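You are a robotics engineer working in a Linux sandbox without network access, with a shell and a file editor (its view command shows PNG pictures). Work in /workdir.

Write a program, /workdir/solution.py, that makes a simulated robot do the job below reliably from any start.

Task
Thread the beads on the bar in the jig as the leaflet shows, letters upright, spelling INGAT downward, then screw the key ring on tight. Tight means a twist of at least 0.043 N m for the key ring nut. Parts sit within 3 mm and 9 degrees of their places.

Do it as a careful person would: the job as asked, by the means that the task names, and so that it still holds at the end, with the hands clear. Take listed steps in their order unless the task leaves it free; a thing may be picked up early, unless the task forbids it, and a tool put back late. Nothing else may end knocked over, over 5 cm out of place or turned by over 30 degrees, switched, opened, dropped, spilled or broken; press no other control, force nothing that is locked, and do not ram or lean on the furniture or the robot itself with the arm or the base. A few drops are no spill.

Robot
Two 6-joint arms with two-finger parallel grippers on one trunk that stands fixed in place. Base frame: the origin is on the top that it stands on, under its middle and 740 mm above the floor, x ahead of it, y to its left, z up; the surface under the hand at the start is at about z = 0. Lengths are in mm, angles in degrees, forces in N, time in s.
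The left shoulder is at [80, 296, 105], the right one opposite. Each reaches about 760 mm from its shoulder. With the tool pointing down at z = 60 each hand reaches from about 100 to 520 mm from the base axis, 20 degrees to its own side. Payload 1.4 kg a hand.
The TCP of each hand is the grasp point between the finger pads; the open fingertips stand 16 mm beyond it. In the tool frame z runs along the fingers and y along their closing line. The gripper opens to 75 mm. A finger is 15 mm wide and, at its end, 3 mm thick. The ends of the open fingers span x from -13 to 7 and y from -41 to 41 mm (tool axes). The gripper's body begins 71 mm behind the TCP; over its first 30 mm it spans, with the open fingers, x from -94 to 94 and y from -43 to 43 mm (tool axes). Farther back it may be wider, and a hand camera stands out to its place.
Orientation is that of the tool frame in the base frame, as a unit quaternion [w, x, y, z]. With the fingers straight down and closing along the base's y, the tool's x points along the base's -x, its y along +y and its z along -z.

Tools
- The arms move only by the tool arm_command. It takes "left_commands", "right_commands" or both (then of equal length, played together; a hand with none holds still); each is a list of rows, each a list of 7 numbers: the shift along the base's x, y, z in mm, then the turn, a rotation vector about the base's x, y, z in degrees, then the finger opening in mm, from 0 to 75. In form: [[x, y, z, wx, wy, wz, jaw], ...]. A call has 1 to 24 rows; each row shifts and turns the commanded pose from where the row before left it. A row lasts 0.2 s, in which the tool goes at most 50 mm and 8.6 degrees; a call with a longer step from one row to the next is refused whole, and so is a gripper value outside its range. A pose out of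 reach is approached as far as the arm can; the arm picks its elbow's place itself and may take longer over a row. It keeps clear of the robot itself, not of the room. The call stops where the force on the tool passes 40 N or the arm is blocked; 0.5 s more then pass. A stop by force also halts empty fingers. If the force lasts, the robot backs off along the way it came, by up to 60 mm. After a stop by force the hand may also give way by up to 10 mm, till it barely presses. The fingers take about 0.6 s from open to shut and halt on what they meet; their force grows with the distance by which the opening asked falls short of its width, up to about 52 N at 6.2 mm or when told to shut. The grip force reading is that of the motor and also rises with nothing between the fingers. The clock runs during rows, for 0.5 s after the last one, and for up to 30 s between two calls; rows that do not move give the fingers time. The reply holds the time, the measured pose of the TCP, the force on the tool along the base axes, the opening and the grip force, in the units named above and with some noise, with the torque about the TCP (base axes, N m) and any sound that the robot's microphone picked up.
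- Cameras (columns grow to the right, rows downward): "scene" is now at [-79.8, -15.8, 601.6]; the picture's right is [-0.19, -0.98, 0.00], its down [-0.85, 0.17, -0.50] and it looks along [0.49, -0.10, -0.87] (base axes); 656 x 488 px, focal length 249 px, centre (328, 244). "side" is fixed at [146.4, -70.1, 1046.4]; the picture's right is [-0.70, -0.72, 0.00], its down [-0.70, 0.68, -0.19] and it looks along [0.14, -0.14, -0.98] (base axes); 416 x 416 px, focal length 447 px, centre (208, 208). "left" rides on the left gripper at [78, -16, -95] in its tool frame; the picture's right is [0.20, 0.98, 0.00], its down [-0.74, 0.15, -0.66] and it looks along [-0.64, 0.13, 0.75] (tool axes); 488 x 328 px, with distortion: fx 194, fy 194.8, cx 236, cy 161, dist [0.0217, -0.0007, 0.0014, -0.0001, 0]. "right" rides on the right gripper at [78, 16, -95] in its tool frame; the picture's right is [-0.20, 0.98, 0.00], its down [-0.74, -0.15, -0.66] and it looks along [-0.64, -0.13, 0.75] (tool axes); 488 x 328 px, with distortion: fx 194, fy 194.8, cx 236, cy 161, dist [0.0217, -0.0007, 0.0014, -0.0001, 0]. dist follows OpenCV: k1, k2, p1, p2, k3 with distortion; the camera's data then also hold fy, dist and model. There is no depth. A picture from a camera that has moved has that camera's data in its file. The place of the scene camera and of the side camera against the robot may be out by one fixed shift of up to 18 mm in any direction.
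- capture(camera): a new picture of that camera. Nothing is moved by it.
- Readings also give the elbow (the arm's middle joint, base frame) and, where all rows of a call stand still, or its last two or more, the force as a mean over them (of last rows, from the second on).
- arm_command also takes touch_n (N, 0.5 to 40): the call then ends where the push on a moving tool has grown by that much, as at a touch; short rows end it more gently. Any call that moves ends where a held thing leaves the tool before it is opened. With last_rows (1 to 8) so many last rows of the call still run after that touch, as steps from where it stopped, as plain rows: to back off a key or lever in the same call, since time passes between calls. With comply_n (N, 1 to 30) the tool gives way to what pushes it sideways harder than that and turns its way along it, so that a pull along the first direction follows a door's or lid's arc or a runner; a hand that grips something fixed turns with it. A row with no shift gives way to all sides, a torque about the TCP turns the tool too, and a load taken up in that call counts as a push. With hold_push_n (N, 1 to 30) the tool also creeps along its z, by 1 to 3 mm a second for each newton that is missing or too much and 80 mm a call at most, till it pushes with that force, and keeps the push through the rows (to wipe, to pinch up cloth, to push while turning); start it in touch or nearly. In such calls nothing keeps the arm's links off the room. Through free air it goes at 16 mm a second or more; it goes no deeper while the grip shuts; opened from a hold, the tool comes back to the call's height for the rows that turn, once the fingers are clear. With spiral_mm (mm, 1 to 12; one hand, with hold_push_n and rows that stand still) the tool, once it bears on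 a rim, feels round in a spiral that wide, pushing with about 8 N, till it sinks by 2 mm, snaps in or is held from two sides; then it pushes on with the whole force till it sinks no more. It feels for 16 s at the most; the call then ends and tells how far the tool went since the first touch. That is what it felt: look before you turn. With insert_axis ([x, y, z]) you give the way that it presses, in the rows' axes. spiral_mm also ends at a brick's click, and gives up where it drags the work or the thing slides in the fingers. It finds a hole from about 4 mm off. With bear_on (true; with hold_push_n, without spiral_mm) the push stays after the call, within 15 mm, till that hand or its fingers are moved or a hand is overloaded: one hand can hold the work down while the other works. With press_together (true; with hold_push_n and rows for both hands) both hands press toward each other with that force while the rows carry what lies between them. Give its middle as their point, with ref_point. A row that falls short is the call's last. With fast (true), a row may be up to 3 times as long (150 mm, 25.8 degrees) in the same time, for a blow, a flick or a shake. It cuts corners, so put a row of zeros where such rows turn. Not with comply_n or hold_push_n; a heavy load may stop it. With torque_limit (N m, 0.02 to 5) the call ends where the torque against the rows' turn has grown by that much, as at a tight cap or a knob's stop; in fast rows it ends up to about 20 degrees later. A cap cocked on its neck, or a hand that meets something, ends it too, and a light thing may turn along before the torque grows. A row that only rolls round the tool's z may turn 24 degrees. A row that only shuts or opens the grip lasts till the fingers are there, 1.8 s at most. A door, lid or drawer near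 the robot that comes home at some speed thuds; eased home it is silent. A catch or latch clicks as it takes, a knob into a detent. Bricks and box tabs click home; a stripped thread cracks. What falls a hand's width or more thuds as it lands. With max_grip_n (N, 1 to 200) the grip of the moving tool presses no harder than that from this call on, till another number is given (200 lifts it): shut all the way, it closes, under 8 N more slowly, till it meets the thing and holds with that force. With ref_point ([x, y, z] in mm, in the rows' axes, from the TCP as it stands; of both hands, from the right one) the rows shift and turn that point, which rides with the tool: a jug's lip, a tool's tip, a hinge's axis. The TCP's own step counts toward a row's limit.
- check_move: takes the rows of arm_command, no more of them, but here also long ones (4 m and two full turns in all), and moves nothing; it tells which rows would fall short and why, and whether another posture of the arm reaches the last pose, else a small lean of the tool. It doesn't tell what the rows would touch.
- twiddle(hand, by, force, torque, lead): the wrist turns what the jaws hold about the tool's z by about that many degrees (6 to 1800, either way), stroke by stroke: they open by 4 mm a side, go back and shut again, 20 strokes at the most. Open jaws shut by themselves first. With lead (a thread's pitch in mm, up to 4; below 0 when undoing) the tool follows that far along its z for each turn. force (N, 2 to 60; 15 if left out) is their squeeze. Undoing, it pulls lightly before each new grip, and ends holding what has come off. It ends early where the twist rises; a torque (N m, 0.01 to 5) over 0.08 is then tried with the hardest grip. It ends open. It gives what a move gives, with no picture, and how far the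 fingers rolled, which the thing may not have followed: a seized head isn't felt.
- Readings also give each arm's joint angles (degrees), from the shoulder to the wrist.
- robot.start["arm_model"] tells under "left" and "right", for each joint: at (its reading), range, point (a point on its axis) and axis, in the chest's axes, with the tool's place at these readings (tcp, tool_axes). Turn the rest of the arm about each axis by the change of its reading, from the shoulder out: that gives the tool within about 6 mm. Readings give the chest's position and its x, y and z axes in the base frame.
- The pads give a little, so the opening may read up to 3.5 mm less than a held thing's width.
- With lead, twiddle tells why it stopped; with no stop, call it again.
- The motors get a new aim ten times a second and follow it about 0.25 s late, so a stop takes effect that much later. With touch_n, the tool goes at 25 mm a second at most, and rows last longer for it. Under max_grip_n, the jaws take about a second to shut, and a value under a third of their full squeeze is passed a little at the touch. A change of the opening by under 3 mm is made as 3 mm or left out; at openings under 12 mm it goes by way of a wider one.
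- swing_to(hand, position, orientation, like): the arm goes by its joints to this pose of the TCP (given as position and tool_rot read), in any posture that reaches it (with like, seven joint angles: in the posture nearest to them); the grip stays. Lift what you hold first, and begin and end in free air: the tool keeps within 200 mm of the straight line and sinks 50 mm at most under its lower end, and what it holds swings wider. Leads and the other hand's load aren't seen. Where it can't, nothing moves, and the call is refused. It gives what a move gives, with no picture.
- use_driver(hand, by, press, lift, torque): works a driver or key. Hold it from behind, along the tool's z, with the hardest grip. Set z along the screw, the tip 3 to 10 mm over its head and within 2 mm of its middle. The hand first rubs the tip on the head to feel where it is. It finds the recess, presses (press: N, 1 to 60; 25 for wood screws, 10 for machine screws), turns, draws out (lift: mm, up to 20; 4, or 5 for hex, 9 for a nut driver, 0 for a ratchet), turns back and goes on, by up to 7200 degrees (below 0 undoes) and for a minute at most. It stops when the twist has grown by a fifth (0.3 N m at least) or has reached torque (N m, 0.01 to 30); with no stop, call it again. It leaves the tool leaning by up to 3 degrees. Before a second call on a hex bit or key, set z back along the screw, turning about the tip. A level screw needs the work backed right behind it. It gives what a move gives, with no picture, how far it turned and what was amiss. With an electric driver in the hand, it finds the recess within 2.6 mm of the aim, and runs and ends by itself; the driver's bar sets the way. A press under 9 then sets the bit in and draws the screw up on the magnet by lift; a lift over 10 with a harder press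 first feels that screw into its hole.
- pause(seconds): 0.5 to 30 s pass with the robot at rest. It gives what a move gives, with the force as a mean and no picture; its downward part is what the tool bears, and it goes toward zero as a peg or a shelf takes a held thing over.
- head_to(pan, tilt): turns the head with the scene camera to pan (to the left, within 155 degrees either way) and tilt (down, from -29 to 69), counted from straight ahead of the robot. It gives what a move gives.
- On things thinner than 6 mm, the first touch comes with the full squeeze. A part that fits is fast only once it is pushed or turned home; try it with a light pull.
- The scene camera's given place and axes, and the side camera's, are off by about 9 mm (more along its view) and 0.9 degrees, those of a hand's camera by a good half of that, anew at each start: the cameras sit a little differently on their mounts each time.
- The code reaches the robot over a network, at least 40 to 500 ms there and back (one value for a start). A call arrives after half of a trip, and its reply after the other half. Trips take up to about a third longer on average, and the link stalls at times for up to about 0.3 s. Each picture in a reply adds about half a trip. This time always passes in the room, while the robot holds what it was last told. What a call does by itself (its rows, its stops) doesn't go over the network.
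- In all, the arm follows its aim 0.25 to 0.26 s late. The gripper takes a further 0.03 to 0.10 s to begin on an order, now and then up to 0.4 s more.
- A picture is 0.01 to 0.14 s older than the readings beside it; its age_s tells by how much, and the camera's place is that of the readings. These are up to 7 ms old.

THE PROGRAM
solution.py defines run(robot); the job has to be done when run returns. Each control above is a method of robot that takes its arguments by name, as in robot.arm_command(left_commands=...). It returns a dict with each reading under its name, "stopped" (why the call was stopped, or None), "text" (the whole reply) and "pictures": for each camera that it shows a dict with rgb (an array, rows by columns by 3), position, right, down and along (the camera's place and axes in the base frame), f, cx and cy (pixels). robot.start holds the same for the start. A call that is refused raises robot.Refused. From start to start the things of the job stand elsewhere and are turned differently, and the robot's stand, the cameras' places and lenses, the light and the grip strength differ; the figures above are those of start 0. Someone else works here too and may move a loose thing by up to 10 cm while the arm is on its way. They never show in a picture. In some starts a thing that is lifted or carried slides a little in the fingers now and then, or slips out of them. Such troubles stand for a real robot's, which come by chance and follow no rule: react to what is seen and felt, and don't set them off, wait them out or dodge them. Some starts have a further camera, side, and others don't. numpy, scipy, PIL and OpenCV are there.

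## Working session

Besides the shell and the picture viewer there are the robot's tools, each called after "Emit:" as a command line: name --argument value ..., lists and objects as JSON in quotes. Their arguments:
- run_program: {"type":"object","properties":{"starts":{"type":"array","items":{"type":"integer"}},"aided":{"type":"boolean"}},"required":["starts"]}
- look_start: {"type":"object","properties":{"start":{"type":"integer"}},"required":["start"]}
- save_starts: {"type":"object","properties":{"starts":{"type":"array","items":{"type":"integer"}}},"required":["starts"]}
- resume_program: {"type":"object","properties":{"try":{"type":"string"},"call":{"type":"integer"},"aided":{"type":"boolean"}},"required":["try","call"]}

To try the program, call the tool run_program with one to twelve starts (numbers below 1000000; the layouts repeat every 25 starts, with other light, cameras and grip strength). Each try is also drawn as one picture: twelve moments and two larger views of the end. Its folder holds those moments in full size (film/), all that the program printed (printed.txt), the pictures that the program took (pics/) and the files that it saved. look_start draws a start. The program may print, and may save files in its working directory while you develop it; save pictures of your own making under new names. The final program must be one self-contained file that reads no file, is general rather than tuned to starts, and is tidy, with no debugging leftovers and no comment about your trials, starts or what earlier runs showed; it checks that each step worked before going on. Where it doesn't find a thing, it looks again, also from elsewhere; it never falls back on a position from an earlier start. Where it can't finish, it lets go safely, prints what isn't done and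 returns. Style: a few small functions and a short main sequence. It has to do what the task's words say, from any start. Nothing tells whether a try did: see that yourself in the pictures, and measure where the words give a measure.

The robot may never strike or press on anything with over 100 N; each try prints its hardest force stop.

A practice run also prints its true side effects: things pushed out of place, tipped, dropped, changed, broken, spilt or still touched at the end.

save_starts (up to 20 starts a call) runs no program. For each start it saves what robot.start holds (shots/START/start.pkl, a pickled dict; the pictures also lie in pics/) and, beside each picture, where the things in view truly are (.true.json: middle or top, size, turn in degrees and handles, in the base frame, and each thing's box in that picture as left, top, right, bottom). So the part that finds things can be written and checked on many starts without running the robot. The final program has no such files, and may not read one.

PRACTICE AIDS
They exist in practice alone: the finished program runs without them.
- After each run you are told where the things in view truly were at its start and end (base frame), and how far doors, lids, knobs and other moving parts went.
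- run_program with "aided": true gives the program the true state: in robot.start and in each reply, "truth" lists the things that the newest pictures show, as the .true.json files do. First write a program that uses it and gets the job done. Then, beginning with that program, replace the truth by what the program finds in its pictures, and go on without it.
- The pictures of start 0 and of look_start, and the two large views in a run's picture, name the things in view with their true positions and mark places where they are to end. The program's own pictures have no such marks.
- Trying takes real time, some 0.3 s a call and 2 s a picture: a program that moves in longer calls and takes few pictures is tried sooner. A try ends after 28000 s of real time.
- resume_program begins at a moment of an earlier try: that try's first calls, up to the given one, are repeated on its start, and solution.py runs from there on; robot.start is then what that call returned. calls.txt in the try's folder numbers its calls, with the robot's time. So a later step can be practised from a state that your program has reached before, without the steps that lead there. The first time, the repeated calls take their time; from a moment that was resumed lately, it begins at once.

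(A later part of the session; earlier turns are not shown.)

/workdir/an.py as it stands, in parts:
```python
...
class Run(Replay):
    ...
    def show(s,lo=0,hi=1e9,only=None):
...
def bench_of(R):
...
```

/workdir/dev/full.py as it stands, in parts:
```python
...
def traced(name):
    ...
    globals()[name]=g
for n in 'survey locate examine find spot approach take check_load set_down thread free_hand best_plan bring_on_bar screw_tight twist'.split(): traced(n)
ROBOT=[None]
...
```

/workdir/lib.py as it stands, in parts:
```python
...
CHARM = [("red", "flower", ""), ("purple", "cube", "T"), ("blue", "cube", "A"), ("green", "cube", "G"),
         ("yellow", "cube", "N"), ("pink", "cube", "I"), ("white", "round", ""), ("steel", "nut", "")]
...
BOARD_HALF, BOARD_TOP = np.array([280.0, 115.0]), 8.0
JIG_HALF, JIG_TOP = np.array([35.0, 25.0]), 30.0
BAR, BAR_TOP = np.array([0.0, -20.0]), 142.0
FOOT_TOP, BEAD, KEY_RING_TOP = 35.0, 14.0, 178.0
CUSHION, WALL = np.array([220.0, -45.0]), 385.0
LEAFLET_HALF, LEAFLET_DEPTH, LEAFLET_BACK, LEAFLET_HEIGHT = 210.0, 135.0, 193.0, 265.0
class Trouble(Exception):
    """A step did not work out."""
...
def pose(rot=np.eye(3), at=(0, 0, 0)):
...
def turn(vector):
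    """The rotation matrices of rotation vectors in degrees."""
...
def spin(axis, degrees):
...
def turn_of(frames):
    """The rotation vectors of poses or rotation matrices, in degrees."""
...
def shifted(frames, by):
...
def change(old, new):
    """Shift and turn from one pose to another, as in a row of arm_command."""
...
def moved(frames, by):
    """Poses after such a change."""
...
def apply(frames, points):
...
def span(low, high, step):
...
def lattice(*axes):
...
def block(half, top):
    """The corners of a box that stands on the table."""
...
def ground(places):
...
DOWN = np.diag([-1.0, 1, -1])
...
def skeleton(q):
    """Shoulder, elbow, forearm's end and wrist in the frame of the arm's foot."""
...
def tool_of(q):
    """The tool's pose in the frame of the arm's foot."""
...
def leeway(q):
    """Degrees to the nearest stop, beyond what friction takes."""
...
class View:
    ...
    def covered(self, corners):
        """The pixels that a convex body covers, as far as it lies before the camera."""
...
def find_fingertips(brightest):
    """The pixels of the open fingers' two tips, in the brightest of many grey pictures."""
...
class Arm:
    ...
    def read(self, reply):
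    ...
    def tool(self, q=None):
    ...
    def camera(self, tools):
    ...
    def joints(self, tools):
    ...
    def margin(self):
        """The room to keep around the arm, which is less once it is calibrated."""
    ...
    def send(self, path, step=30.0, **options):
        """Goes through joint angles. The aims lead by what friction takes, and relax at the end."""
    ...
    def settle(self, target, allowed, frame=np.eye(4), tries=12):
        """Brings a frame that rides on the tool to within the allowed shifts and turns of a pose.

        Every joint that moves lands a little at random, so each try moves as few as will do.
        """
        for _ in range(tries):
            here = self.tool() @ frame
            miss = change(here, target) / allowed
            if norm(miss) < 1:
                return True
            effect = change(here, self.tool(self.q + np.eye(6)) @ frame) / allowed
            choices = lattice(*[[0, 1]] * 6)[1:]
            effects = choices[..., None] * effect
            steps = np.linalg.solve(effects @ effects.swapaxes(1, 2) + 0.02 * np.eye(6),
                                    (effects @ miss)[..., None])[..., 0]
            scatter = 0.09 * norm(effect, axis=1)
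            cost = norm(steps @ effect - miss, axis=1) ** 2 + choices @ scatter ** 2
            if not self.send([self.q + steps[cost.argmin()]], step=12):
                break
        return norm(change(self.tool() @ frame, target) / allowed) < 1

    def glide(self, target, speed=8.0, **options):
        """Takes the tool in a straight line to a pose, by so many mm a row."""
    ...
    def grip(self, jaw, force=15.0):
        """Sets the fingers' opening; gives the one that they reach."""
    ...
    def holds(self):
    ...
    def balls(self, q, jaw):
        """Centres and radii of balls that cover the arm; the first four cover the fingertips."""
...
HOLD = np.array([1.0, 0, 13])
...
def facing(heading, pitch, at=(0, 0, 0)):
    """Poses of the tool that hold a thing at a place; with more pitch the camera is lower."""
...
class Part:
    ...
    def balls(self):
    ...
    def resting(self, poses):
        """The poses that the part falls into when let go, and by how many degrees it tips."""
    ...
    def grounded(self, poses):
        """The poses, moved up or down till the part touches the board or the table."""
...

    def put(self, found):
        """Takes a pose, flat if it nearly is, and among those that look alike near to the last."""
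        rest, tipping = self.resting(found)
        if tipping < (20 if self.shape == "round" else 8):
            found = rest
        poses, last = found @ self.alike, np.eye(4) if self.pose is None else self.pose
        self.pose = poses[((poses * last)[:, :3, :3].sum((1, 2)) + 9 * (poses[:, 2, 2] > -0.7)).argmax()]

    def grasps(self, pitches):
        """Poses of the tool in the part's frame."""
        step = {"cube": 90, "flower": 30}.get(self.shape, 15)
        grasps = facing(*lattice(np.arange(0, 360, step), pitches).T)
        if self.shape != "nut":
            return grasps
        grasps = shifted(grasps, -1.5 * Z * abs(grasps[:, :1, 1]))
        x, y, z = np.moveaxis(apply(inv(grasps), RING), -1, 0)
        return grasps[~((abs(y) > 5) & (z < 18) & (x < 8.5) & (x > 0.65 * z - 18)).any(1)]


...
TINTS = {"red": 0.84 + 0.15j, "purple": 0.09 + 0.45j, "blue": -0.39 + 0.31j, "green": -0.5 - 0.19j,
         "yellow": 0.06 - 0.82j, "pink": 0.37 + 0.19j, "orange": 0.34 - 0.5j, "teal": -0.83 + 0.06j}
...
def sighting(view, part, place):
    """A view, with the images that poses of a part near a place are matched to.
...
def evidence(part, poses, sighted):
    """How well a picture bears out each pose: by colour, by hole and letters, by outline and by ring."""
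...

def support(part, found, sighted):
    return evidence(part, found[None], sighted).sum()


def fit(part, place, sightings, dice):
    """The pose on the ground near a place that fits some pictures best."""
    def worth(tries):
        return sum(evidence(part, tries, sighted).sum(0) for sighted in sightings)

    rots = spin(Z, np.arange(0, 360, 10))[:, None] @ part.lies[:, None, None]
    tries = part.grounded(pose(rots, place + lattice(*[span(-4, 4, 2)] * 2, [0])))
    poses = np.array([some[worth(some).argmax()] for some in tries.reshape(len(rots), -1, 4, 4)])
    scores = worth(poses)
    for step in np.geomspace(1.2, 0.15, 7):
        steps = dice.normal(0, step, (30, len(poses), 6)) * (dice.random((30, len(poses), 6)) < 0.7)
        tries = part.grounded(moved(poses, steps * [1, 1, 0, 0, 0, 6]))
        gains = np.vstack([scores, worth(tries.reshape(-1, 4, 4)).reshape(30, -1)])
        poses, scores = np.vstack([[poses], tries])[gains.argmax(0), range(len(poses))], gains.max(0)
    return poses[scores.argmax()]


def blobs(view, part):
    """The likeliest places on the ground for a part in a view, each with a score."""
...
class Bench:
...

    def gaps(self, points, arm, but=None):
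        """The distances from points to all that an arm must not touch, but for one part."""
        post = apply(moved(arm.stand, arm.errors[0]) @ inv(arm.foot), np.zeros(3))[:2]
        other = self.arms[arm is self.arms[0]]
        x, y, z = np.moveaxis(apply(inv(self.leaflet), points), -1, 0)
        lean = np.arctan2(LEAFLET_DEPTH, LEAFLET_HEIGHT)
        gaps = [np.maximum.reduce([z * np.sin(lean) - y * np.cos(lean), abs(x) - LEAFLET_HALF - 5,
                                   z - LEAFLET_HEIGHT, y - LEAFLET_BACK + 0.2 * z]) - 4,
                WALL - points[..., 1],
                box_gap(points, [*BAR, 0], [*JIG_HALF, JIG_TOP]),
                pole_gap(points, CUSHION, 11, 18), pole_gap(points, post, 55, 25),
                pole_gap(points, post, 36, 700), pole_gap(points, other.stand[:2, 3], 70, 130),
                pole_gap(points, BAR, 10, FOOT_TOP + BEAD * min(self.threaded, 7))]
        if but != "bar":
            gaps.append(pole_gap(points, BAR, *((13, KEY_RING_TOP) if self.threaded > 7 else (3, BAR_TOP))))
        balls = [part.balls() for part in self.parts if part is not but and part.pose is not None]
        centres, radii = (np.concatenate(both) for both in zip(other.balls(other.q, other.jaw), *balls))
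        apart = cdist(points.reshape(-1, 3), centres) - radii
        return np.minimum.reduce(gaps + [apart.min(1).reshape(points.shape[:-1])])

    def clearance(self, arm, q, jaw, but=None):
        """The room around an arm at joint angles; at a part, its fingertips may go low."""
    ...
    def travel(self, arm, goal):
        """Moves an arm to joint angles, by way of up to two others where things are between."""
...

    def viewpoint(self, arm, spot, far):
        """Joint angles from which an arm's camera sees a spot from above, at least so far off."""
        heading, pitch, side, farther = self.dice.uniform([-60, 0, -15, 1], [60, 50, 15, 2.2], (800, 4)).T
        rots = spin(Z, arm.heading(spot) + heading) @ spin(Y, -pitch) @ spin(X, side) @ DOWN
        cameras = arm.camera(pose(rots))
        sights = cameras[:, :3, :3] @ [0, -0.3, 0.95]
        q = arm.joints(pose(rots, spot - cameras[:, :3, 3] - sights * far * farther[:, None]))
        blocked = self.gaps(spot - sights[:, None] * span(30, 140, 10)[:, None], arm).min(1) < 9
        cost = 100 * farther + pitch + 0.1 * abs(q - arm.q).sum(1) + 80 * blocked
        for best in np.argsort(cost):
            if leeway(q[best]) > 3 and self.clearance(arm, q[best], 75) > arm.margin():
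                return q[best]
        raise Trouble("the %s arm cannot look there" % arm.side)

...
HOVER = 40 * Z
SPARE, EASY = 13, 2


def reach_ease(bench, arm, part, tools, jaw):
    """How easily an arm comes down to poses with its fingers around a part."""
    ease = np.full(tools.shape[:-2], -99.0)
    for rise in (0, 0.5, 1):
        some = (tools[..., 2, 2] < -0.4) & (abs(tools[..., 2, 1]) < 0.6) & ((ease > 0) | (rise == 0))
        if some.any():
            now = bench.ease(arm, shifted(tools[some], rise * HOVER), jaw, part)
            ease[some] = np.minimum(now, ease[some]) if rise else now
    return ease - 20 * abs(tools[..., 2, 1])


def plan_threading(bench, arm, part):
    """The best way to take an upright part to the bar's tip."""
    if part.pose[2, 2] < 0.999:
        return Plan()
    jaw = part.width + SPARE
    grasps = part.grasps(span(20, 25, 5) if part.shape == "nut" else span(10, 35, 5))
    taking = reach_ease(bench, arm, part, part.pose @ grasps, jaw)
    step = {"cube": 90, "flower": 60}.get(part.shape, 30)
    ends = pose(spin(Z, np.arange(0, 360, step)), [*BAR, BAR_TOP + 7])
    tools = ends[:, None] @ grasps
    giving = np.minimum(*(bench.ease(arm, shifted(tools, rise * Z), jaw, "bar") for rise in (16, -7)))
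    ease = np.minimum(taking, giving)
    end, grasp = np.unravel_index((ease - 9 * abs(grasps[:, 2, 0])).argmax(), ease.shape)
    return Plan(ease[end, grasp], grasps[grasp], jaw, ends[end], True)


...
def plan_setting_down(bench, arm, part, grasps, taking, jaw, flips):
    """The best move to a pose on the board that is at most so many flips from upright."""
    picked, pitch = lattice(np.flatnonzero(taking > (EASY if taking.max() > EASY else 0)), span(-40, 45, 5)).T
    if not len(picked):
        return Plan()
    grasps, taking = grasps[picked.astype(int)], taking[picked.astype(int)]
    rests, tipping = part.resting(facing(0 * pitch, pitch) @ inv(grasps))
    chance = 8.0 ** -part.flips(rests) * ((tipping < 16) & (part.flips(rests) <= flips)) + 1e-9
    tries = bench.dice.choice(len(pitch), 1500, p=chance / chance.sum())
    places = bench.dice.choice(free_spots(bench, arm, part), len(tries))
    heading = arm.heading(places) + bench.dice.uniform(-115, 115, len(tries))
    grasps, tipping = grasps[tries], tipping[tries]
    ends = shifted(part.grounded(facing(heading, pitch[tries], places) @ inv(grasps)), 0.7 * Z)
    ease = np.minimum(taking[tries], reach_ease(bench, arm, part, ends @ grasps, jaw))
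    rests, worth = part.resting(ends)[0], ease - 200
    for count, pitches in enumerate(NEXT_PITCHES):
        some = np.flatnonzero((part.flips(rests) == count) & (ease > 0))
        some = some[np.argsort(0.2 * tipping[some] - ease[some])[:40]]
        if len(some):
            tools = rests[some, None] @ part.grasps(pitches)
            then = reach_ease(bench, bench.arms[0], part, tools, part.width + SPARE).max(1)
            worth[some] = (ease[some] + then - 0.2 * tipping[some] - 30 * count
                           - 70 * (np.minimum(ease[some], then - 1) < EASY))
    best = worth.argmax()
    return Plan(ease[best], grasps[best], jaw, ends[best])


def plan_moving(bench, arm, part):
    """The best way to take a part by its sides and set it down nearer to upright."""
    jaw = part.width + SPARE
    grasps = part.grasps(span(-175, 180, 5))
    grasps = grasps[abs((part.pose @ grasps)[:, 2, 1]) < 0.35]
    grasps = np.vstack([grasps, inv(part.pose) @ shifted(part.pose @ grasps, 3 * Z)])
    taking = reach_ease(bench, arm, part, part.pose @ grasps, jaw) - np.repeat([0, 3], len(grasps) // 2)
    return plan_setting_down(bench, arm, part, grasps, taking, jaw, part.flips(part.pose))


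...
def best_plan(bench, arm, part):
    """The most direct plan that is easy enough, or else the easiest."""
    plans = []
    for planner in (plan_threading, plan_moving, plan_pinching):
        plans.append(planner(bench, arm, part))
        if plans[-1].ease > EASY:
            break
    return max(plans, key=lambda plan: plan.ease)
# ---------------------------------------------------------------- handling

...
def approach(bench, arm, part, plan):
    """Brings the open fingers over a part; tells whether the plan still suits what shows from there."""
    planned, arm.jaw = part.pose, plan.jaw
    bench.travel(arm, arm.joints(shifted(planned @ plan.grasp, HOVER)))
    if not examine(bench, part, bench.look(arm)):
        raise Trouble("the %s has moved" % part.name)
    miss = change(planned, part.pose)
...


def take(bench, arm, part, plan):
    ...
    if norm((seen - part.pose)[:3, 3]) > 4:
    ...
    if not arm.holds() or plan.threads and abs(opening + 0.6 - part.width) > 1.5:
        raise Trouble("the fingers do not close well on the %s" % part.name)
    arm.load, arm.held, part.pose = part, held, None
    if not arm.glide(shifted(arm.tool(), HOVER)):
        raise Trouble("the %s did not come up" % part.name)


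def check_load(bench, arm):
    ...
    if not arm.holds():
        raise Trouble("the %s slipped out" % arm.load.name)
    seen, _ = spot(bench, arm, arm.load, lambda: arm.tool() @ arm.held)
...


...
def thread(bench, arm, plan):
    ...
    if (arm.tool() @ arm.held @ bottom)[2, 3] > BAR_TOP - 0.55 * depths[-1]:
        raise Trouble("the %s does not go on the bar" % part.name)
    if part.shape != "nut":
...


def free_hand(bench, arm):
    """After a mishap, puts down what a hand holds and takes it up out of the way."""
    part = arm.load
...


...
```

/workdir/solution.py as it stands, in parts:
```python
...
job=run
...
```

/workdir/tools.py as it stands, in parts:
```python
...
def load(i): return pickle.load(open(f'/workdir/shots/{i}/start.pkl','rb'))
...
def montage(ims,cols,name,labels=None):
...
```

```bash
cd /workdir && cat > g13.py <<'EOF'
from an import *
O=pickle.load(open('tmp/g12.pkl','rb'));np.set_printoptions(precision=2)
for k,lab in(('white','white'),('key','nut')):
    print('model',k)
    for name,sel in [('true',lambda r:r[k+'e']<3.5),('true,badfit',lambda r:r['lab']==lab and r[k+'e']>=3.5)]+[(l,lambda r,l=l:r['lab']==l) for l in('white','nut','cushion','other') if l!=lab]:
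      for lo,hi in((0,220),(220,330),(330,2000)):
        E=np.array([r[k] for r in O if sel(r) and lo<=r['far']<hi])
        if len(E): print(f'  {name:12}{lo:4} n={len(E):3} p10',np.percentile(E,10,0),'p50',np.percentile(E,50,0),'p90',np.percentile(E,90,0),'sum',np.percentile(E.sum(1),[0,10,50,90,100]))
B=sorted([r for r in O if r['lab']=='other'],key=lambda r:-r['white'].sum())[:28]+sorted([r for r in O if r['lab']=='other'],key=lambda r:-r['key'].sum())[:28]
montage([r['im'] for r in B],14,'m',[f"{r['white'].sum():.1f} {r['key'].sum():.1f} {r['far']:.0f}" for r in B])
EOF
python3 g13.py
```

```text
model white
  true           0 n= 16 p10 [0.32 0.   0.49 0.  ] p50 [0.65 0.26 1.15 0.  ] p90 [0.69 0.39 1.45 0.  ] sum [0.88 1.02 1.96 2.44 2.54]
  true         220 n= 29 p10 [0.02 0.01 0.46 0.  ] p50 [0.62 0.24 1.11 0.  ] p90 [0.68 0.37 1.35 0.  ] sum [0.34 0.69 1.83 2.39 2.49]
  true         330 n=  4 p10 [ 0.05 -0.01  0.6   0.  ] p50 [0.17 0.01 0.89 0.  ] p90 [0.39 0.02 1.14 0.  ] sum [0.78 0.79 1.07 1.4  1.43]
  true,badfit  330 n=  1 p10 [-0.05 -0.    0.19  0.  ] p50 [-0.05 -0.    0.19  0.  ] p90 [-0.05 -0.    0.19  0.  ] sum [0.15 0.15 0.15 0.15 0.15]
  nut            0 n= 17 p10 [ 0.21 -0.01  0.29  0.  ] p50 [ 0.31 -0.    0.42  0.  ] p90 [0.43 0.27 0.67 0.  ] sum [0.12 0.62 0.82 1.08 1.16]
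  nut          220 n= 48 p10 [-0.06 -0.01  0.17  0.  ] p50 [ 0.28 -0.    0.4   0.  ] p90 [0.49 0.08 0.66 0.  ] sum [-0.32  0.35  0.73  1.07  1.27]
  nut          330 n= 22 p10 [-0.27 -0.02  0.15  0.  ] p50 [ 0.02 -0.    0.28  0.  ] p90 [0.23 0.08 0.42 0.  ] sum [-0.07 -0.    0.3   0.57  0.86]
  cushion        0 n= 21 p10 [ 0.11 -0.02  0.59  0.  ] p50 [ 0.32 -0.01  1.04  0.  ] p90 [0.43 0.09 1.26 0.  ] sum [0.55 0.74 1.48 1.6  1.81]
  cushion      220 n= 53 p10 [-0.03 -0.02  0.53  0.  ] p50 [ 0.26 -0.01  0.87  0.  ] p90 [0.45 0.1  1.2  0.  ] sum [0.29 0.55 1.13 1.67 1.87]
  cushion      330 n=  9 p10 [-0.05 -0.03  0.43  0.  ] p50 [ 0.15 -0.02  0.55  0.  ] p90 [ 0.19 -0.01  0.64  0.  ] sum [0.31 0.39 0.66 0.76 0.87]
  other          0 n= 29 p10 [-0.47 -0.02  0.01  0.  ] p50 [-0.13 -0.01  0.36  0.  ] p90 [0.46 0.02 0.57 0.  ] sum [-0.63 -0.3   0.28  0.95  1.12]
  other        220 n= 48 p10 [-0.61 -0.02  0.06  0.  ] p50 [-0.14 -0.    0.25  0.  ] p90 [0.17 0.04 0.6  0.  ] sum [-0.59 -0.31  0.2   0.45  0.96]
  other        330 n= 80 p10 [-0.68 -0.02  0.08  0.  ] p50 [-0.25 -0.    0.26  0.  ] p90 [0.19 0.01 0.56 0.  ] sum [-0.59 -0.33  0.06  0.43  0.7 ]
model key
  true           0 n= 15 p10 [ 0.47 -0.01  0.3   1.  ] p50 [ 0.68 -0.    0.53  1.74] p90 [0.84 0.02 0.76 2.16] sum [1.83 2.31 2.77 3.48 3.63]
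  true         220 n= 37 p10 [ 0.2  -0.01  0.21  0.72] p50 [ 0.65 -0.    0.43  1.41] p90 [0.78 0.01 0.75 1.86] sum [0.92 1.55 2.64 3.17 3.5 ]
  true         330 n=  5 p10 [-0.11 -0.    0.22  1.  ] p50 [0.54 0.   0.29 1.29] p90 [0.59 0.01 0.45 1.5 ] sum [1.37 1.46 1.86 2.4  2.6 ]
  true,badfit    0 n=  2 p10 [-0.1   0.01  0.17  0.59] p50 [0.02 0.08 0.21 0.87] p90 [0.15 0.16 0.25 1.16] sum [0.64 0.75 1.19 1.64 1.75]
  true,badfit  220 n= 11 p10 [-0.09 -0.01  0.12  0.21] p50 [ 0.47 -0.    0.31  0.92] p90 [0.64 0.   0.58 1.15] sum [0.59 1.03 1.15 2.08 2.15]
  true,badfit  330 n= 17 p10 [-0.15 -0.02  0.01  0.86] p50 [ 0.2  -0.    0.2   1.13] p90 [0.54 0.   0.4  1.59] sum [0.88 1.17 1.69 1.94 2.11]
  white          0 n= 16 p10 [ 0.49 -0.01  0.47  0.09] p50 [0.56 0.17 0.86 0.13] p90 [0.87 0.5  1.07 0.39] sum [1.31 1.38 1.9  2.26 2.33]
  white        220 n= 29 p10 [ 0.15 -0.01  0.44  0.04] p50 [0.55 0.39 0.89 0.15] p90 [0.76 0.55 1.05 0.57] sum [0.96 1.41 1.9  2.2  2.39]
  white        330 n=  5 p10 [ 0.08 -0.02  0.33  0.28] p50 [ 0.39 -0.01  0.66  0.52] p90 [ 0.57 -0.    0.85  1.4 ] sum [1.53 1.56 1.73 1.84 1.87]
  cushion        0 n= 21 p10 [ 0.24 -0.01  0.61  0.09] p50 [ 0.42 -0.01  0.79  0.13] p90 [ 0.53 -0.    0.89  0.57] sum [0.87 1.07 1.41 1.65 1.79]
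  cushion      220 n= 53 p10 [ 0.17 -0.01  0.54  0.08] p50 [ 0.4  -0.01  0.82  0.14] p90 [ 0.52 -0.    0.97  0.72] sum [0.52 1.01 1.46 1.74 2.08]
  cushion      330 n=  9 p10 [ 0.06 -0.02  0.49  0.12] p50 [ 0.22 -0.01  0.72  0.19] p90 [ 0.4  -0.01  0.79  0.35] sum [0.76 0.93 1.11 1.26 1.26]
  other          0 n= 29 p10 [-0.47 -0.01  0.02  0.13] p50 [ 0.02 -0.    0.27  0.34] p90 [0.74 0.   0.6  1.1 ] sum [0.   0.14 0.89 1.55 1.61]
  other        220 n= 48 p10 [-0.63 -0.03  0.02  0.34] p50 [-0.1  -0.01  0.21  0.86] p90 [ 0.33 -0.    0.35  1.32] sum [-0.04  0.23  0.94  1.37  1.9 ]
  other        330 n= 80 p10 [-0.63 -0.02 -0.05  0.37] p50 [-0.16 -0.01  0.16  1.13] p90 [ 0.32 -0.    0.48  1.98] sum [-0.09  0.38  1.09  1.95  2.72]
```

View /workdir/tmp/m.png

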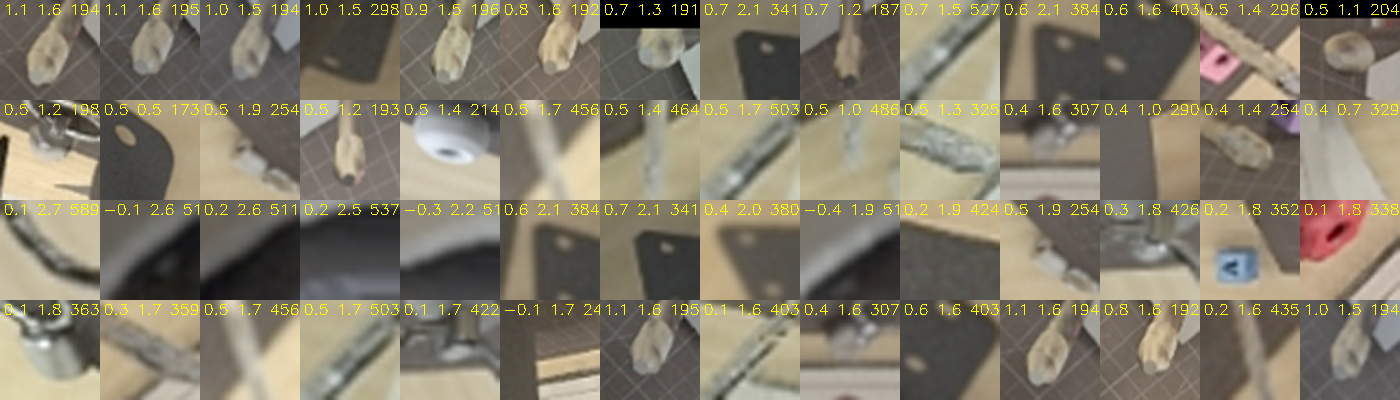

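```bash
cd /workdir && python3 - <<'EOF'
from an import *
for run in ('020_start101','020_start109'):
    R=Run(run);n=[n for n in R.calls if n[2]=='screw_tight'][0];o=[]
    for i in range(n[3],n[0]+1):
        f,k,r=R.log[i]
        if 'torque_limit' in k:
            s=[x for x in k if x.endswith('commands')][0][:-9];o.append((len(k[s+'_commands']),r[s+'_opening'],r[s+'_torque'][2],(r['stopped'] or '')[:60]))
        if f=='pause': o.append(r[s+'_torque'][2])
    print(run,len(o),o[:3],o[-8:])
print(R.log[i-3][2]['text'][:900])
b=bench_of(R)
for a in b.arms: print(a.side,a.stand[:2,3],a.q)
for q in ([0,-10,125,65,0,0],[0,-20,130,70,0,0],[0,-25,110,80,0,0],[0,-30,100,85,0,0]): print(q,tool_of(np.array(q,float))[:3,3],skeleton(np.array(q,float))[:,[0,2]].ravel())
EOF
```

```text
020_start101 35 [(24, 13.6, 0.06, ''), (18, 13.6, 0.01, ''), (24, 13.3, 0.07, '')] [(18, 12.9, 0.0, ''), (24, 13.3, 0.02, ''), (18, 13.3, 0.09, ''), (24, 22.4, 0.05, ''), (18, 22.4, 0.07, ''), (24, 13.6, 0.1, ''), (18, 13.9, 0.2, 'stopped in row 13 (left hand): the torque grew by the amount'), 0.18]
020_start109 37 [(24, 13.5, 0.05, ''), (19, 13.4, -0.02, ''), (24, 13.1, 0.02, '')] [(18, 22.4, 0.0, ''), (24, 13.4, 0.02, ''), (18, 13.4, 0.05, ''), (24, 13.3, 0.04, ''), (18, 13.3, 0.05, ''), (24, 13.3, 0.1, ''), (18, 13.7, 0.06, 'stopped in row 12 (right hand): the torque grew by the amoun'), 0.13]
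clock: 867.1
left_position: [387.4, 217.2, 117.8]
left_tool_rot: [-0.005, 0.009, 1.0, -0.007]
left_ft_force: [0.2, 0.1, 0.0]
left_torque: [0.01, 0.0, 0.02]
left_opening: 75.0
left_gripper_force: 0.0
left_joint angles: [12.3, 24.8, 0.0, 76.0, 79.6, 89.1, 11.2]
left_elbow: [187.9, 271.8, 345.0]
right_position: [349.9, -196.2, 161.3]
right_tool_rot: [0.221, 0.174, 0.959, -0.016]
right_ft_force: [1.1, 1.1, 0.6]
right_torque: [-0.02, -0.01, 0.06]
right_opening: 13.7
right_gripper_force: 10.3
right_joint angles: [22.7, -3.9, 0.0, 100.7, 62.3, 105.2, 40.4]
right_elbow: [61.9, -299.0, 368.1]
right joints allow a turn about the tool's z of: [80.0, -170.0]
chest position: [-0.1, 0.0, 105.1]
chest axes: [[1.0, 0.0, 0.0], [0.0, 1.0, 0.0], [0.0, 0.0, 1.0]]
head pan, tilt: [-18.0, 56.5]
stopped in row 12 (right hand): the torque grew by the amount asked; the commanded pose is now the measured one
right [-150.1 -292.2] [ 0.6 25.4 73.6 81.4 -0.7  1. ]
left [-566.8  139.5] [-12.3  24.7  76.1  79.6   0.9 -11.2]
[0, -10, 125, 65, 0, 0] [177.6   0.   75.6] [ 20.  105.  -25.8 365.  221.6 315.8 221.6 241.8]
[0, -20, 130, 70, 0, 0] [136.5   0.   85.4] [ 20.  105.  -70.3 353.1 180.5 325.7 180.5 251.7]
[0, -25, 110, 80, 0, 0] [166.9   0.  181.9] [ 20.  105.  -91.6 344.3 147.3 425.4 166.4 353.9]
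[0, -30, 100, 85, 0, 0] [159.4   0.  237.5] [  20.   105.  -112.   333.6   97.7  473.8  129.   406.7]
```

View /workdir/runs/020_start103/film.png

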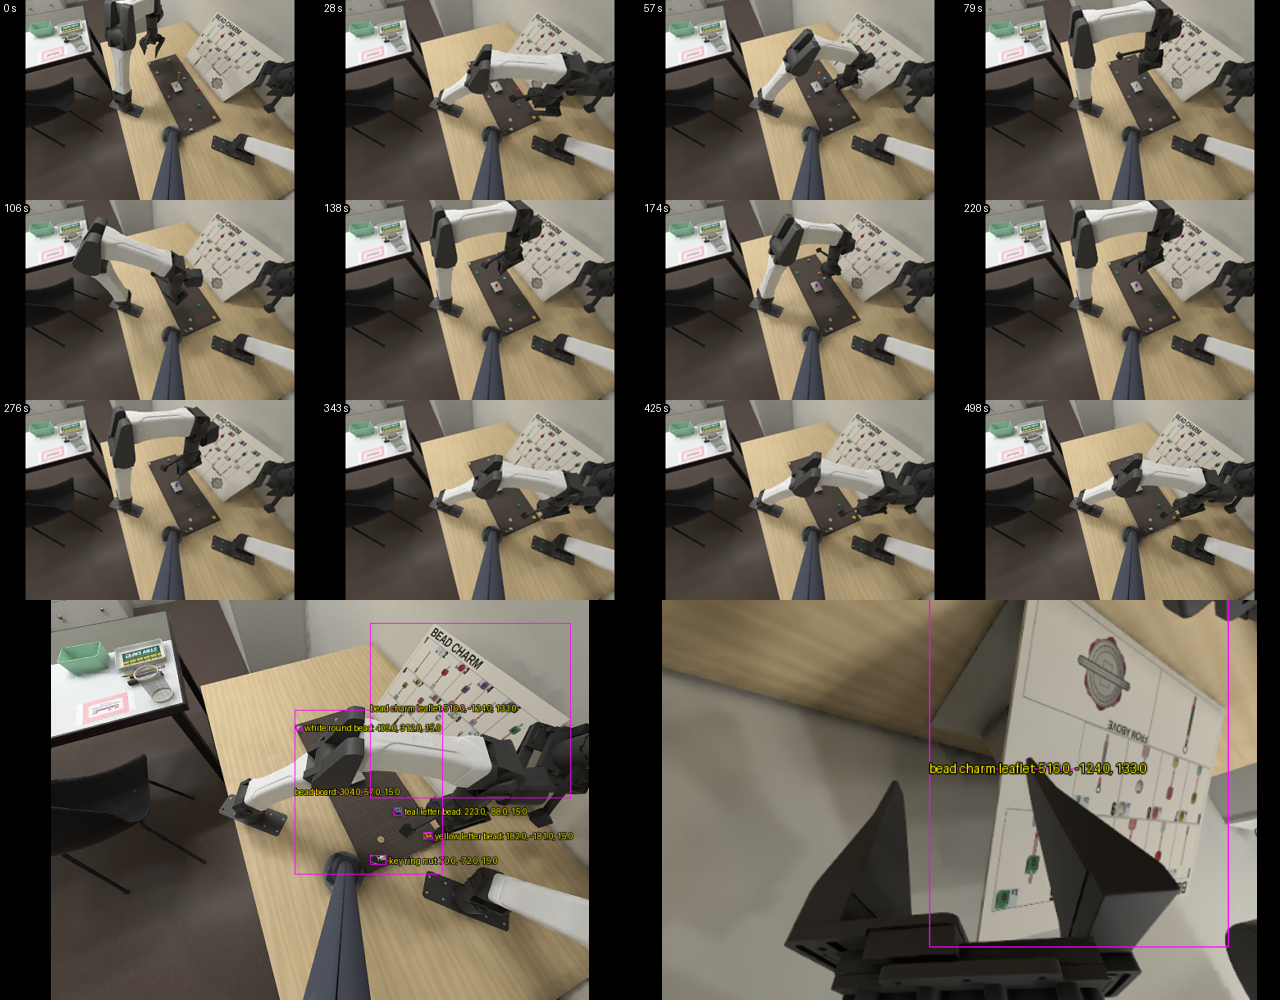

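```bash
cd /workdir && cp -r src src_old4 && python3 - <<'EOF'
s=open('src/55_sight.py').read()
s=s.replace('''def support(part, found, sighted):
    return evidence(part, found[None], sighted).sum()
''','''def support(part, found, sighted):
    """How well a part shows in a pose: about 2 if clearly, about 0 if not at all."""
    colour, marks, rim, ring = evidence(part, found[None], sighted)[:, 0]
    return 2 * min(colour + rim, ring - 0.2) if part.shape == "nut" else colour + marks + rim
''')
s=s.replace('''    return poses[scores.argmax()]


def blobs''','''    return poses[(scores + 0.02 * poses[:, 2, :3] @ (Z if part.pose is None else part.pose[2, :3]) ).argmax()]


def blobs''').replace("0.02 * poses[:, 2, :3] @ (Z if part.pose is None else part.pose[2, :3]) )","0.02 * poses[:, 2, 2] * (1 if part.pose is None else part.pose[2, 2]))")
open('src/55_sight.py','w').write(s)

s=open('src/50_parts.py').read()
a=s.index('    def put(');b=s.index('    def grasps(')
s=s[:a]+'''    def put(self, found):
        """Takes a pose: among those that look alike, the nearest to the last."""
        poses, last = found @ self.alike, np.eye(4) if self.pose is None else self.pose
        self.pose = poses[((poses * last)[:, :3, :3].sum((1, 2)) + 9 * (poses[:, 2, 2] > -0.7)).argmax()]

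'''+s[b:]
open('src/50_parts.py','w').write(s)

s=open('src/60_bench.py').read()
a=s.index('    def viewpoint(')
s=s[:a]+'''    def viewpoint(self, arm, spot, far, aside):
        """Joint angles from which an arm's camera sees a spot from above, at least so far off."""
        heading, pitch, side, farther = self.dice.uniform([-90, 0, -15, 1], [90, 50, 15, 2.2], (1200, 4)).T
        rots = spin(Z, arm.heading(spot) + heading) @ spin(Y, -pitch) @ spin(X, side) @ DOWN
        cameras = arm.camera(pose(rots))
        sights = cameras[:, :3, :3] @ [0, -0.3, 0.95]
        q = arm.joints(pose(rots, spot - cameras[:, :3, 3] - sights * far * farther[:, None]))
        blocked = self.gaps(spot - sights[:, None] * span(30, 140, 10)[:, None], arm).min(1) < 9
        cost = 100 * farther + pitch + 80 * blocked
        cost += 0.1 * abs(q - arm.q).sum(1) if aside is None else abs(heading - aside)
        for best in np.argsort(cost):
            if leeway(q[best]) > 3 and self.clearance(arm, q[best], 75) > arm.margin():
                return q[best]
        raise Trouble("the %s arm cannot look there" % arm.side)

    def clutter(self, arm):
        """The corners of convex bodies that hide the board or the table from an arm's camera."""
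        other = self.arms[arm is self.arms[0]]
        yield block(JIG_HALF + 1, JIG_TOP + 1) + [*BAR, 0]
        yield block([9, 9], FOOT_TOP + BEAD * min(self.threaded, 6)) + [*BAR, 0]
        yield block([3, 3], BAR_TOP + 2) + [*BAR, 0]
        yield block([10, 10], 18) + [*CUSHION, 0]
        yield block([35, 35], 500) + [*self.post(arm), 0]
        yield apply(self.leaflet, [[x, share * LEAFLET_DEPTH - 3, share * LEAFLET_HEIGHT]
                                   for x in (-LEAFLET_HALF - 5, LEAFLET_HALF + 5) for share in (0, 1)])
        for one in (arm, other):
            yield apply(moved(one.stand, one.errors[0]), block([38, 100], 20))
            yield apply(moved(one.stand, one.errors[0]), block([40, 40], 130))

    def look(self, arm):
        """A picture by an arm's camera, with its colours, and with where bare board and table show."""
        view = arm.look()
        view.clutter = np.any([view.hidden] + [view.covered(thing) for thing in self.clutter(arm)], 0)
        view.board = view.covered(block(BOARD_HALF - 1, BOARD_TOP)[1::2]) & ~view.clutter
        view.table = ~view.covered(block(BOARD_HALF + 1, BOARD_TOP)) & ~view.clutter
        red, green, blue = np.moveaxis(cv2.GaussianBlur(np.log(view.rgb + 5), (0, 0), 0.6), -1, 0)
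        tint = red - green + 1j * (blue - green)
        if view.fixed:
            arm.balance = np.median(tint[view.board].real) + 1j * np.median(tint[view.board].imag)
        view.tint = (tint - arm.balance).astype(np.complex64)
        ratios = [view.tint / one + 1e-6 for one in TINTS.values()]
        unlike = [abs(np.angle(ratio)) + 0.3 * abs(np.log(abs(ratio))) for ratio in ratios]
        view.colours = np.array(list(TINTS))[np.argmin(unlike, 0)]
        return view

    def look_at(self, arm, spot, far, aside=None):
        self.travel(arm, self.viewpoint(arm, np.asarray(spot, float), far, aside))
        return self.look(arm)


'''
s=s.replace('''    def gaps(self, points, arm, but=None):
        """The distances from points to all that an arm must not touch, but for one part."""
        post = apply(moved(arm.stand, arm.errors[0]) @ inv(arm.foot), np.zeros(3))[:2]
        other = self.arms[arm is self.arms[0]]
''','''    def post(self, arm):
        """The place of the post that bears the robot's head."""
        return apply(moved(arm.stand, arm.errors[0]) @ inv(arm.foot), np.zeros(3))[:2]

    def gaps(self, points, arm, but=None):
        """The distances from points to all that an arm must not touch, but for one part."""
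        post, other = self.post(arm), self.arms[arm is self.arms[0]]
''')
s=s.replace('''        centres, radii = (np.concatenate(both) for both in zip(other.balls(other.q, other.jaw), *balls))
''','''        centres, radii = other.balls(other.q, other.jaw)
        centres, radii = (np.concatenate(both) for both in zip((centres, radii + 30), *balls))
''')
open('src/60_bench.py','w').write(s)
EOF
cat > src/65_find.py <<'EOF'
# ---------------------------------------------------------------- finding the parts

SURVEY = [(0, -20), (-70, -60), (-220, -60), (-220, 60), (-70, 60), (70, 60), (220, 60), (220, -60), (70, -60)]
FOLDED = np.array([0.0, -25, 110, 80, 0, 0])
SEEN = 0.7


def calibrate(bench, arm):
    """Looks all over the board, so that the arm learns its errors; gives the views."""
    arm.jaw, views = 75.0, []
    for count, spot in enumerate(SURVEY * 3):
        with suppress(Trouble):
            views.append(bench.look_at(arm, [*spot, 0], 230 if arm.fixes else 300))
            if count + 1 >= len(SURVEY) and len(arm.fixes) > 3:
                arm.tips = find_fingertips(arm.brightest)
                arm.calibrate()
                return [view for view in views + [bench.look(arm)] if view.fixed]
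    raise Trouble("the %s hand's camera does not find the board's grid" % arm.side)


def recognise(bench, part, view, place):
    """How well a part shows near a place in a view, and its pose there."""
    sighted = sighting(view, part, place)
    found = fit(part, place, [sighted], bench.dice)
    shows = support(part, found, sighted)
    if part.colour == "white" and SEEN < shows < 1.5:
        shows *= recognise(bench, bench.parts[len(CHARM) - 1], view, place)[0] < max(shows, 1.5)
    return shows, found


def locate(bench, part, views):
    """Sets a part's pose if it shows in one of the views."""
    spots = sorted((blob for view in views for blob in blobs(view, part)), key=lambda blob: -blob[0])
    best = SEEN
    for _, place, view in spots[:8]:
        shows, found = recognise(bench, part, view, place)
        if shows > best:
            best, part.sightings = shows, []
            part.put(found)
        if best > 1.5:
            break
    return best > SEEN


def survey(bench):
    """Folds the idle arm away, calibrates the other and notes where the parts lie."""
    with suppress(Trouble):
        bench.travel(bench.arms[1], FOLDED)
    views = calibrate(bench, bench.arms[0])
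    for part in bench.parts:
        locate(bench, part, views)


def examine(bench, part, view):
    """Fits a part's pose to a new view, and to the last ones unless it has moved; tells whether it shows."""
    shows, found = recognise(bench, part, view, part.pose[:3, 3])
    if shows < SEEN:
        return False
    sighted = sighting(view, part, found[:3, 3])
    still = norm((found - part.pose)[:3, 3]) < 5 and support(part, part.pose, sighted) > 0.4 * shows
    part.sightings = part.sightings[-3:] * still + [sighted]
    part.put(fit(part, found[:3, 3], part.sightings, bench.dice) if part.sightings[1:] else found)
    return True


def note_neighbours(bench, part, view):
    """Looks for those other parts near one that are no longer where they were."""
    for other in bench.parts[bench.threaded + 1:]:
        if other.pose is None or norm((other.pose - part.pose)[:3, 3]) < 150 and support(
                other, other.pose, sighting(view, other, other.pose[:3, 3])) < SEEN / 2:
            locate(bench, other, [view])


def inspect(bench, part):
    """Looks closely at a part from two sides, following it if it lies elsewhere; tells whether it shows."""
    part.sightings = []
    for aside in (-45, 45, 0, -70, 70):
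        view = bench.look_at(bench.arms[0], part.pose[:3, 3], 150, aside)
        if not examine(bench, part, view):
            if not locate(bench, part, [view]) and aside >= 0 and not part.sightings:
                return False
        elif part.sightings[1:]:
            note_neighbours(bench, part, view)
            return True
    return bool(part.sightings)


def find(bench, part):
    """Gets a close look at a part; where it is not, searches in ever wider circles."""
    last = np.zeros(3) if part.pose is None else part.pose[:3, 3] * [1, 1, 0]
    spots = lattice(span(-360, 360, 120), [-170, -60, 50, 130], [0])
    for spot in [last] + sorted(spots, key=lambda spot: norm(spot - last)):
        with suppress(Trouble):
            if part.pose is not None and inspect(bench, part):
                return
        part.pose = None
        with suppress(Trouble):
            locate(bench, part, [bench.look_at(bench.arms[0], spot, 250)])
    raise Trouble("the %s is not to be found" % part.name)


EOF
cat > src/80_handle.py <<'EOF'


# ---------------------------------------------------------------- handling

AROUND, OVER_TIP, ON_BAR = np.array([[1.2, 1.2, 1.2, 2.5, 2.5, 4], [0.6, 0.6, 1.5, 3, 3, 5], [1, 1, 1.5, 3, 3, 5]])
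TRIES_AT_TIP = 1.3 * np.array([0 * X, X, -X, Y, -Y])


def approach(bench, arm, part, plan):
    """Brings the open fingers down over a part; tells whether the plan still suits what shows from there."""
    planned, arm.jaw = part.pose, plan.jaw
    bench.travel(arm, arm.joints(shifted(planned @ plan.grasp, HOVER)))
    for rise in (8, None):
        if not examine(bench, part, bench.look(arm)):
            raise Trouble("the %s has moved" % part.name)
        if part.shape == "round":
            part.put(part.pose @ pose(spin(Z, turn_of(inv(part.pose) @ planned)[2])))
        if norm(change(planned, part.pose) / np.repeat([6, 14], 3)) > 1:
            arm.glide(shifted(planned @ plan.grasp, HOVER))
            return False
        if rise:
            arm.glide(shifted(part.pose @ plan.grasp, rise * Z))
    return True


def take(bench, arm, part, plan):
    """Grips the part between the fingers and lifts it."""
    if arm.settle(part.pose @ plan.grasp, AROUND) > 2.5:
        raise Trouble("the fingers do not get around the " + part.name)
    opening = arm.grip(0)
    if not arm.holds() or plan.threads and abs(opening + 0.6 - part.width) > 1.5:
        raise Trouble("the fingers do not close well on the " + part.name)
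    bench.look(arm)
    held = inv(arm.tool()) @ part.pose
    held[:3, :3] = turn(np.degrees(np.cross(held[:3, :3] @ plan.grasp[:3, 1], Y))) @ held[:3, :3]
    held[1, 3] = inv(plan.grasp)[1, 3]
    arm.load, arm.held, part.pose = part, held, None
    if not arm.glide(shifted(arm.tool(), HOVER)):
        raise Trouble("the %s did not come up" % part.name)


def carry(bench, arm, goal):
    """Takes the part in the fingers to a pose, and gets the hand's bearings there."""
    bench.travel(arm, arm.joints(goal @ inv(arm.held)))
    bench.look(arm)
    if not arm.holds():
        raise Trouble("the %s slipped out" % arm.load.name)


def release(arm, jaw, rise):
    arm.grip(jaw)
    arm.load = None
    arm.glide(shifted(arm.tool(), rise * Z))


def set_down(bench, arm, plan):
    part = arm.load
    end = shifted(part.grounded(plan.end @ plan.grasp @ arm.held), 0.5 * Z)
    carry(bench, arm, shifted(end, HOVER))
    arm.glide(shifted(end, 6 * Z) @ inv(arm.held))
    bench.look(arm)
    arm.settle(end, np.array([4, 4, 1, 3, 3, 6]), arm.held, tries=3)
    part.put(part.resting(arm.tool() @ arm.held)[0])
    release(arm, plan.jaw, HOVER[2])


def slip_over_tip(bench, arm, end, depths):
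    """Lowers the part in the fingers on the bar's tip; tells whether it sinks so deep."""
    bottom = arm.held @ pose(at=-7 * Z)
    arm.settle(shifted(end, -4.5 * Z), OVER_TIP, bottom)
    for depth in depths:
        goal = shifted(end, -(7 + depth) * Z)
        if arm.settle(goal, ON_BAR, bottom, tries=2) > 9 or (arm.tool() @ bottom - goal)[2, 3] > 2.2:
            return False
    return True


def thread(bench, arm, plan):
    """Slips the part in the fingers over the bar's tip, feeling for its hole, and lets it go."""
    part = arm.load
    carry(bench, arm, shifted(plan.end, 16 * Z))
    for offset in TRIES_AT_TIP @ spin(Z, -arm.heading(BAR)):
        arm.glide(shifted(plan.end, offset + 8 * Z) @ inv(arm.held))
        bench.look(arm)
        if slip_over_tip(bench, arm, shifted(plan.end, offset), [4] if part.shape == "nut" else [4, 10]):
            return release(arm, plan.jaw, 45)
        if not arm.holds():
            break
    raise Trouble("the %s does not go on the bar" % part.name)


def is_on_bar(bench, part):
    """Tells whether a part shows in its place on the bar."""
    height = BAR_TOP + 3 if part.shape == "nut" else FOOT_TOP + BEAD * (bench.threaded + 0.5)
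    place = np.array([*BAR, height])
    poses = pose(spin(Z, span(0, 175, 5))[:, None], place + np.outer(span(-3, 3, 1), Z)).reshape(-1, 4, 4)
    for aside in (0, 50):
        sighted = sighting(bench.look_at(bench.arms[0], place, 150, aside), part, place)
        if support(part, poses[evidence(part, poses, sighted).sum(0).argmax()], sighted) > SEEN:
            return True
    return False


def free_hand(bench, arm):
    """After a mishap, puts down what a hand holds and takes it up out of the way."""
    part = arm.load
    with suppress(Trouble):
        if part and arm.holds():
            arm.glide(shifted(arm.tool(), 25 * Z))
            jaw = arm.opening + SPARE
            return set_down(bench, arm, plan_setting_down(
                bench, arm, part, inv(arm.held)[None], np.array([8.0]), jaw, 2))
    if part:
        part.put(part.resting(arm.tool() @ arm.held)[0])
    with suppress(Trouble):
        release(arm, max(arm.jaw, 30), 25)


def advance(bench, arm, part):
    """Takes a part one step on: to a better pose, or to the bar. Tells whether it went there."""
    find(bench, part)
    try:
        for _ in range(3):
            plan = best_plan(bench, arm, part)
            if approach(bench, arm, part, plan):
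                take(bench, arm, part, plan)
                (thread if plan.threads else set_down)(bench, arm, plan)
                return plan.threads
    except Trouble as trouble:
        print("Trying again: %s." % trouble)
        lost_at_bar = arm.load and norm(arm.tool()[:2, 3] - BAR) < 30 and not arm.holds()
        free_hand(bench, arm)
        return lost_at_bar


def bring_on_bar(bench, part):
    for _ in range(16):
        if advance(bench, bench.arms[0], part) and is_on_bar(bench, part):
            part.pose = None
            bench.threaded += 1
            return
    raise Trouble("the %s does not get on the bar" % part.name)


EOF
cat > src/85_screw.py <<'EOF'
# ---------------------------------------------------------------- screwing

THREAD_PITCH, STROKE, NUT_JAW = 0.7, 130, 38
TIGHT = 0.15


def around_nut(arm, angles, height):
    return facing(arm.heading(BAR) + angles, 22 + 0 * angles, [*BAR, height])


def hand_angle(arm):
    return turn_of(arm.tool() @ inv(around_nut(arm, 0.0, 0)))[2]


def stroke(bench, arm, height):
    """Takes a new grip on the nut and turns it clockwise; gives the angle, and whether it resists."""
    start = STROKE / 2
    arm.grip(NUT_JAW)
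    arm.send(arm.joints(around_nut(arm, span(hand_angle(arm), start, 6.5), height + 0.5)))
    bench.look(arm)
    arm.settle(around_nut(arm, start, height) @ pose(at=HOLD), ON_BAR, pose(at=HOLD))
    if not 11 < arm.grip(0) < 25:
        raise Trouble("the fingers find no key ring on the bar")
    arm.send(arm.joints(around_nut(arm, span(start, -start, 6.5), height)), torque_limit=TIGHT)
    return start - hand_angle(arm), "torque" in (arm.stopped or "")


def screw_tight(bench, arm):
    """Turns the nut on the bar's tip, stroke by stroke, till it resists a new grip at once."""
    height, resisted = BAR_TOP + 3, False
    arm.jaw = NUT_JAW
    bench.travel(arm, arm.joints(around_nut(arm, 0.0, height + 50)))
    arm.glide(around_nut(arm, 0.0, height))
    for _ in range(40):
        angle, resists = stroke(bench, arm, height)
        if resists and resisted and angle < 30:
            return release(arm, NUT_JAW, 60)
        height, resisted = max(height - THREAD_PITCH * angle / 360, FOOT_TOP + 7 * BEAD + 8), resists
    raise Trouble("the key ring does not get tight")


EOF
python3 - <<'EOF'
s=open('/workdir/src/30_arm.py').read()
s=s.replace('''        """Brings a frame that rides on the tool to within the allowed shifts and turns of a pose.

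''','''        """Brings a frame that rides on the tool to a pose; gives the miss as a multiple of the allowed.

''').replace('''            if norm(miss) < 1:
                return True
''','''            if norm(miss) < 1:
                break
''').replace("return norm(change(self.tool() @ frame, target) / allowed) < 1","return norm(change(self.tool() @ frame, target) / allowed)")
open('/workdir/src/30_arm.py','w').write(s)
s=open('/workdir/src/70_plan.py').read()
s=s.replace('''def reach_ease(''','''def raised(part, grasps):
    """Grasps of a part where it lies, moved up as far as the fingertips need to clear the ground."""
    tips = apply(part.pose @ grasps, FINGER_END)
    lack = (ground(part.pose[:3, 3]) + 1.5 - tips[..., 2]).max(-1)
    return inv(part.pose) @ shifted(part.pose @ grasps, np.outer(np.maximum(lack, 0), Z))


def reach_ease(''',1).replace("SPARE, EASY = 13, 2\n","FINGER_END = lattice([-6, 7], [-15, 15], [16.5])\nSPARE, EASY = 13, 2\n")
s=s.replace('''    grasps = part.grasps(span(20, 25, 5) if part.shape == "nut" else span(10, 35, 5))''','''    grasps = raised(part, part.grasps(span(20, 25, 5) if part.shape == "nut" else span(10, 35, 5)))''')
s=s.replace('''    grasps = grasps[abs((part.pose @ grasps)[:, 2, 1]) < 0.35]
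''','''    tools = part.pose @ grasps
    grasps = raised(part, grasps[(abs(tools[:, 2, 1]) < 0.35) & (tools[:, 2, 2] < -0.4)])
''')
s=s.replace("shifted(part.pose @ grasps, 3 * Z)","shifted(part.pose @ grasps, 2 * Z)")
s=s.replace('''    picked, pitch = lattice(np.flatnonzero(taking > (EASY if taking.max() > EASY else 0)), span(-40, 45, 5)).T
''','''    picked, pitch = lattice(np.flatnonzero(taking > EASY * (taking > EASY).any()), span(-40, 45, 5)).T
''')
s=s.replace('''    return max(plans, key=lambda plan: plan.ease)
''','''    plan = max(plans, key=lambda plan: plan.ease)
    if plan.ease <= 0:
        raise Trouble("there is no way to take the " + part.name)
    return plan
''')
open('/workdir/src/70_plan.py','w').write(s)
s=open('/workdir/dev/full.py').read()
a=s.index("for n in 'survey")
s=s[:a]+'''for n in 'survey locate examine recognise inspect find approach take carry set_down slip_over_tip thread is_on_bar free_hand best_plan bring_on_bar stroke screw_tight'.split(): traced(n)
ROBOT=[None]
def main(robot):
    ROBOT[0]=robot;job(robot)
    print('calls',len(robot.log),'cpu',round(time.process_time()))
'''
open('/workdir/dev/full.py','w').write(s)
EOF
./mk.sh full; python3 -c "exec(open('/workdir/solution.py').read())"; python3 - <<'EOF'
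exec(open('/workdir/lib.py').read())
print(turn_of(np.eye(4)))
EOF
cat t12.py
```

```text
[0. 0. 0.]
from t13 import *
for i in sorted(map(int,os.listdir('shots'))):
    if i in(25,26) or (sys.argv[1:] and str(i) not in sys.argv[1:]): continue
    b=setup(i)
    out=[];t0=time.time()
    for k,p in enumerate(b.parts[:8]):
        b.threaded=k
        if p.pose is None: continue
        seq=''
        for step in range(5):
            for a in b.arms:
                q0=b.arms[0].q
                if a is b.arms[1]: b.arms[0].q=np.array([0,-5,65,80,0,0.])
                P=best_plan(b,a,p);b.arms[0].q=q0
                if P.ease>0: break
            else: seq+='FAIL';break
            if P.threads: seq+=f'T{P.ease:.0f}';break
            seq+=f"{'M' if a is b.arms[0] else 'H'}{'p' if abs(P.jaw-p.width-PLAY)>1e-6 else ''}{P.ease:.0f} ";p.put(p.resting(P.end)[0])
        if not(seq[0]=='T' and float(seq[1:])>=2): out.append(f'{p.colour}:{seq}')
        p.pose=None
    print(i,out,round(time.time()-t0,1))
```

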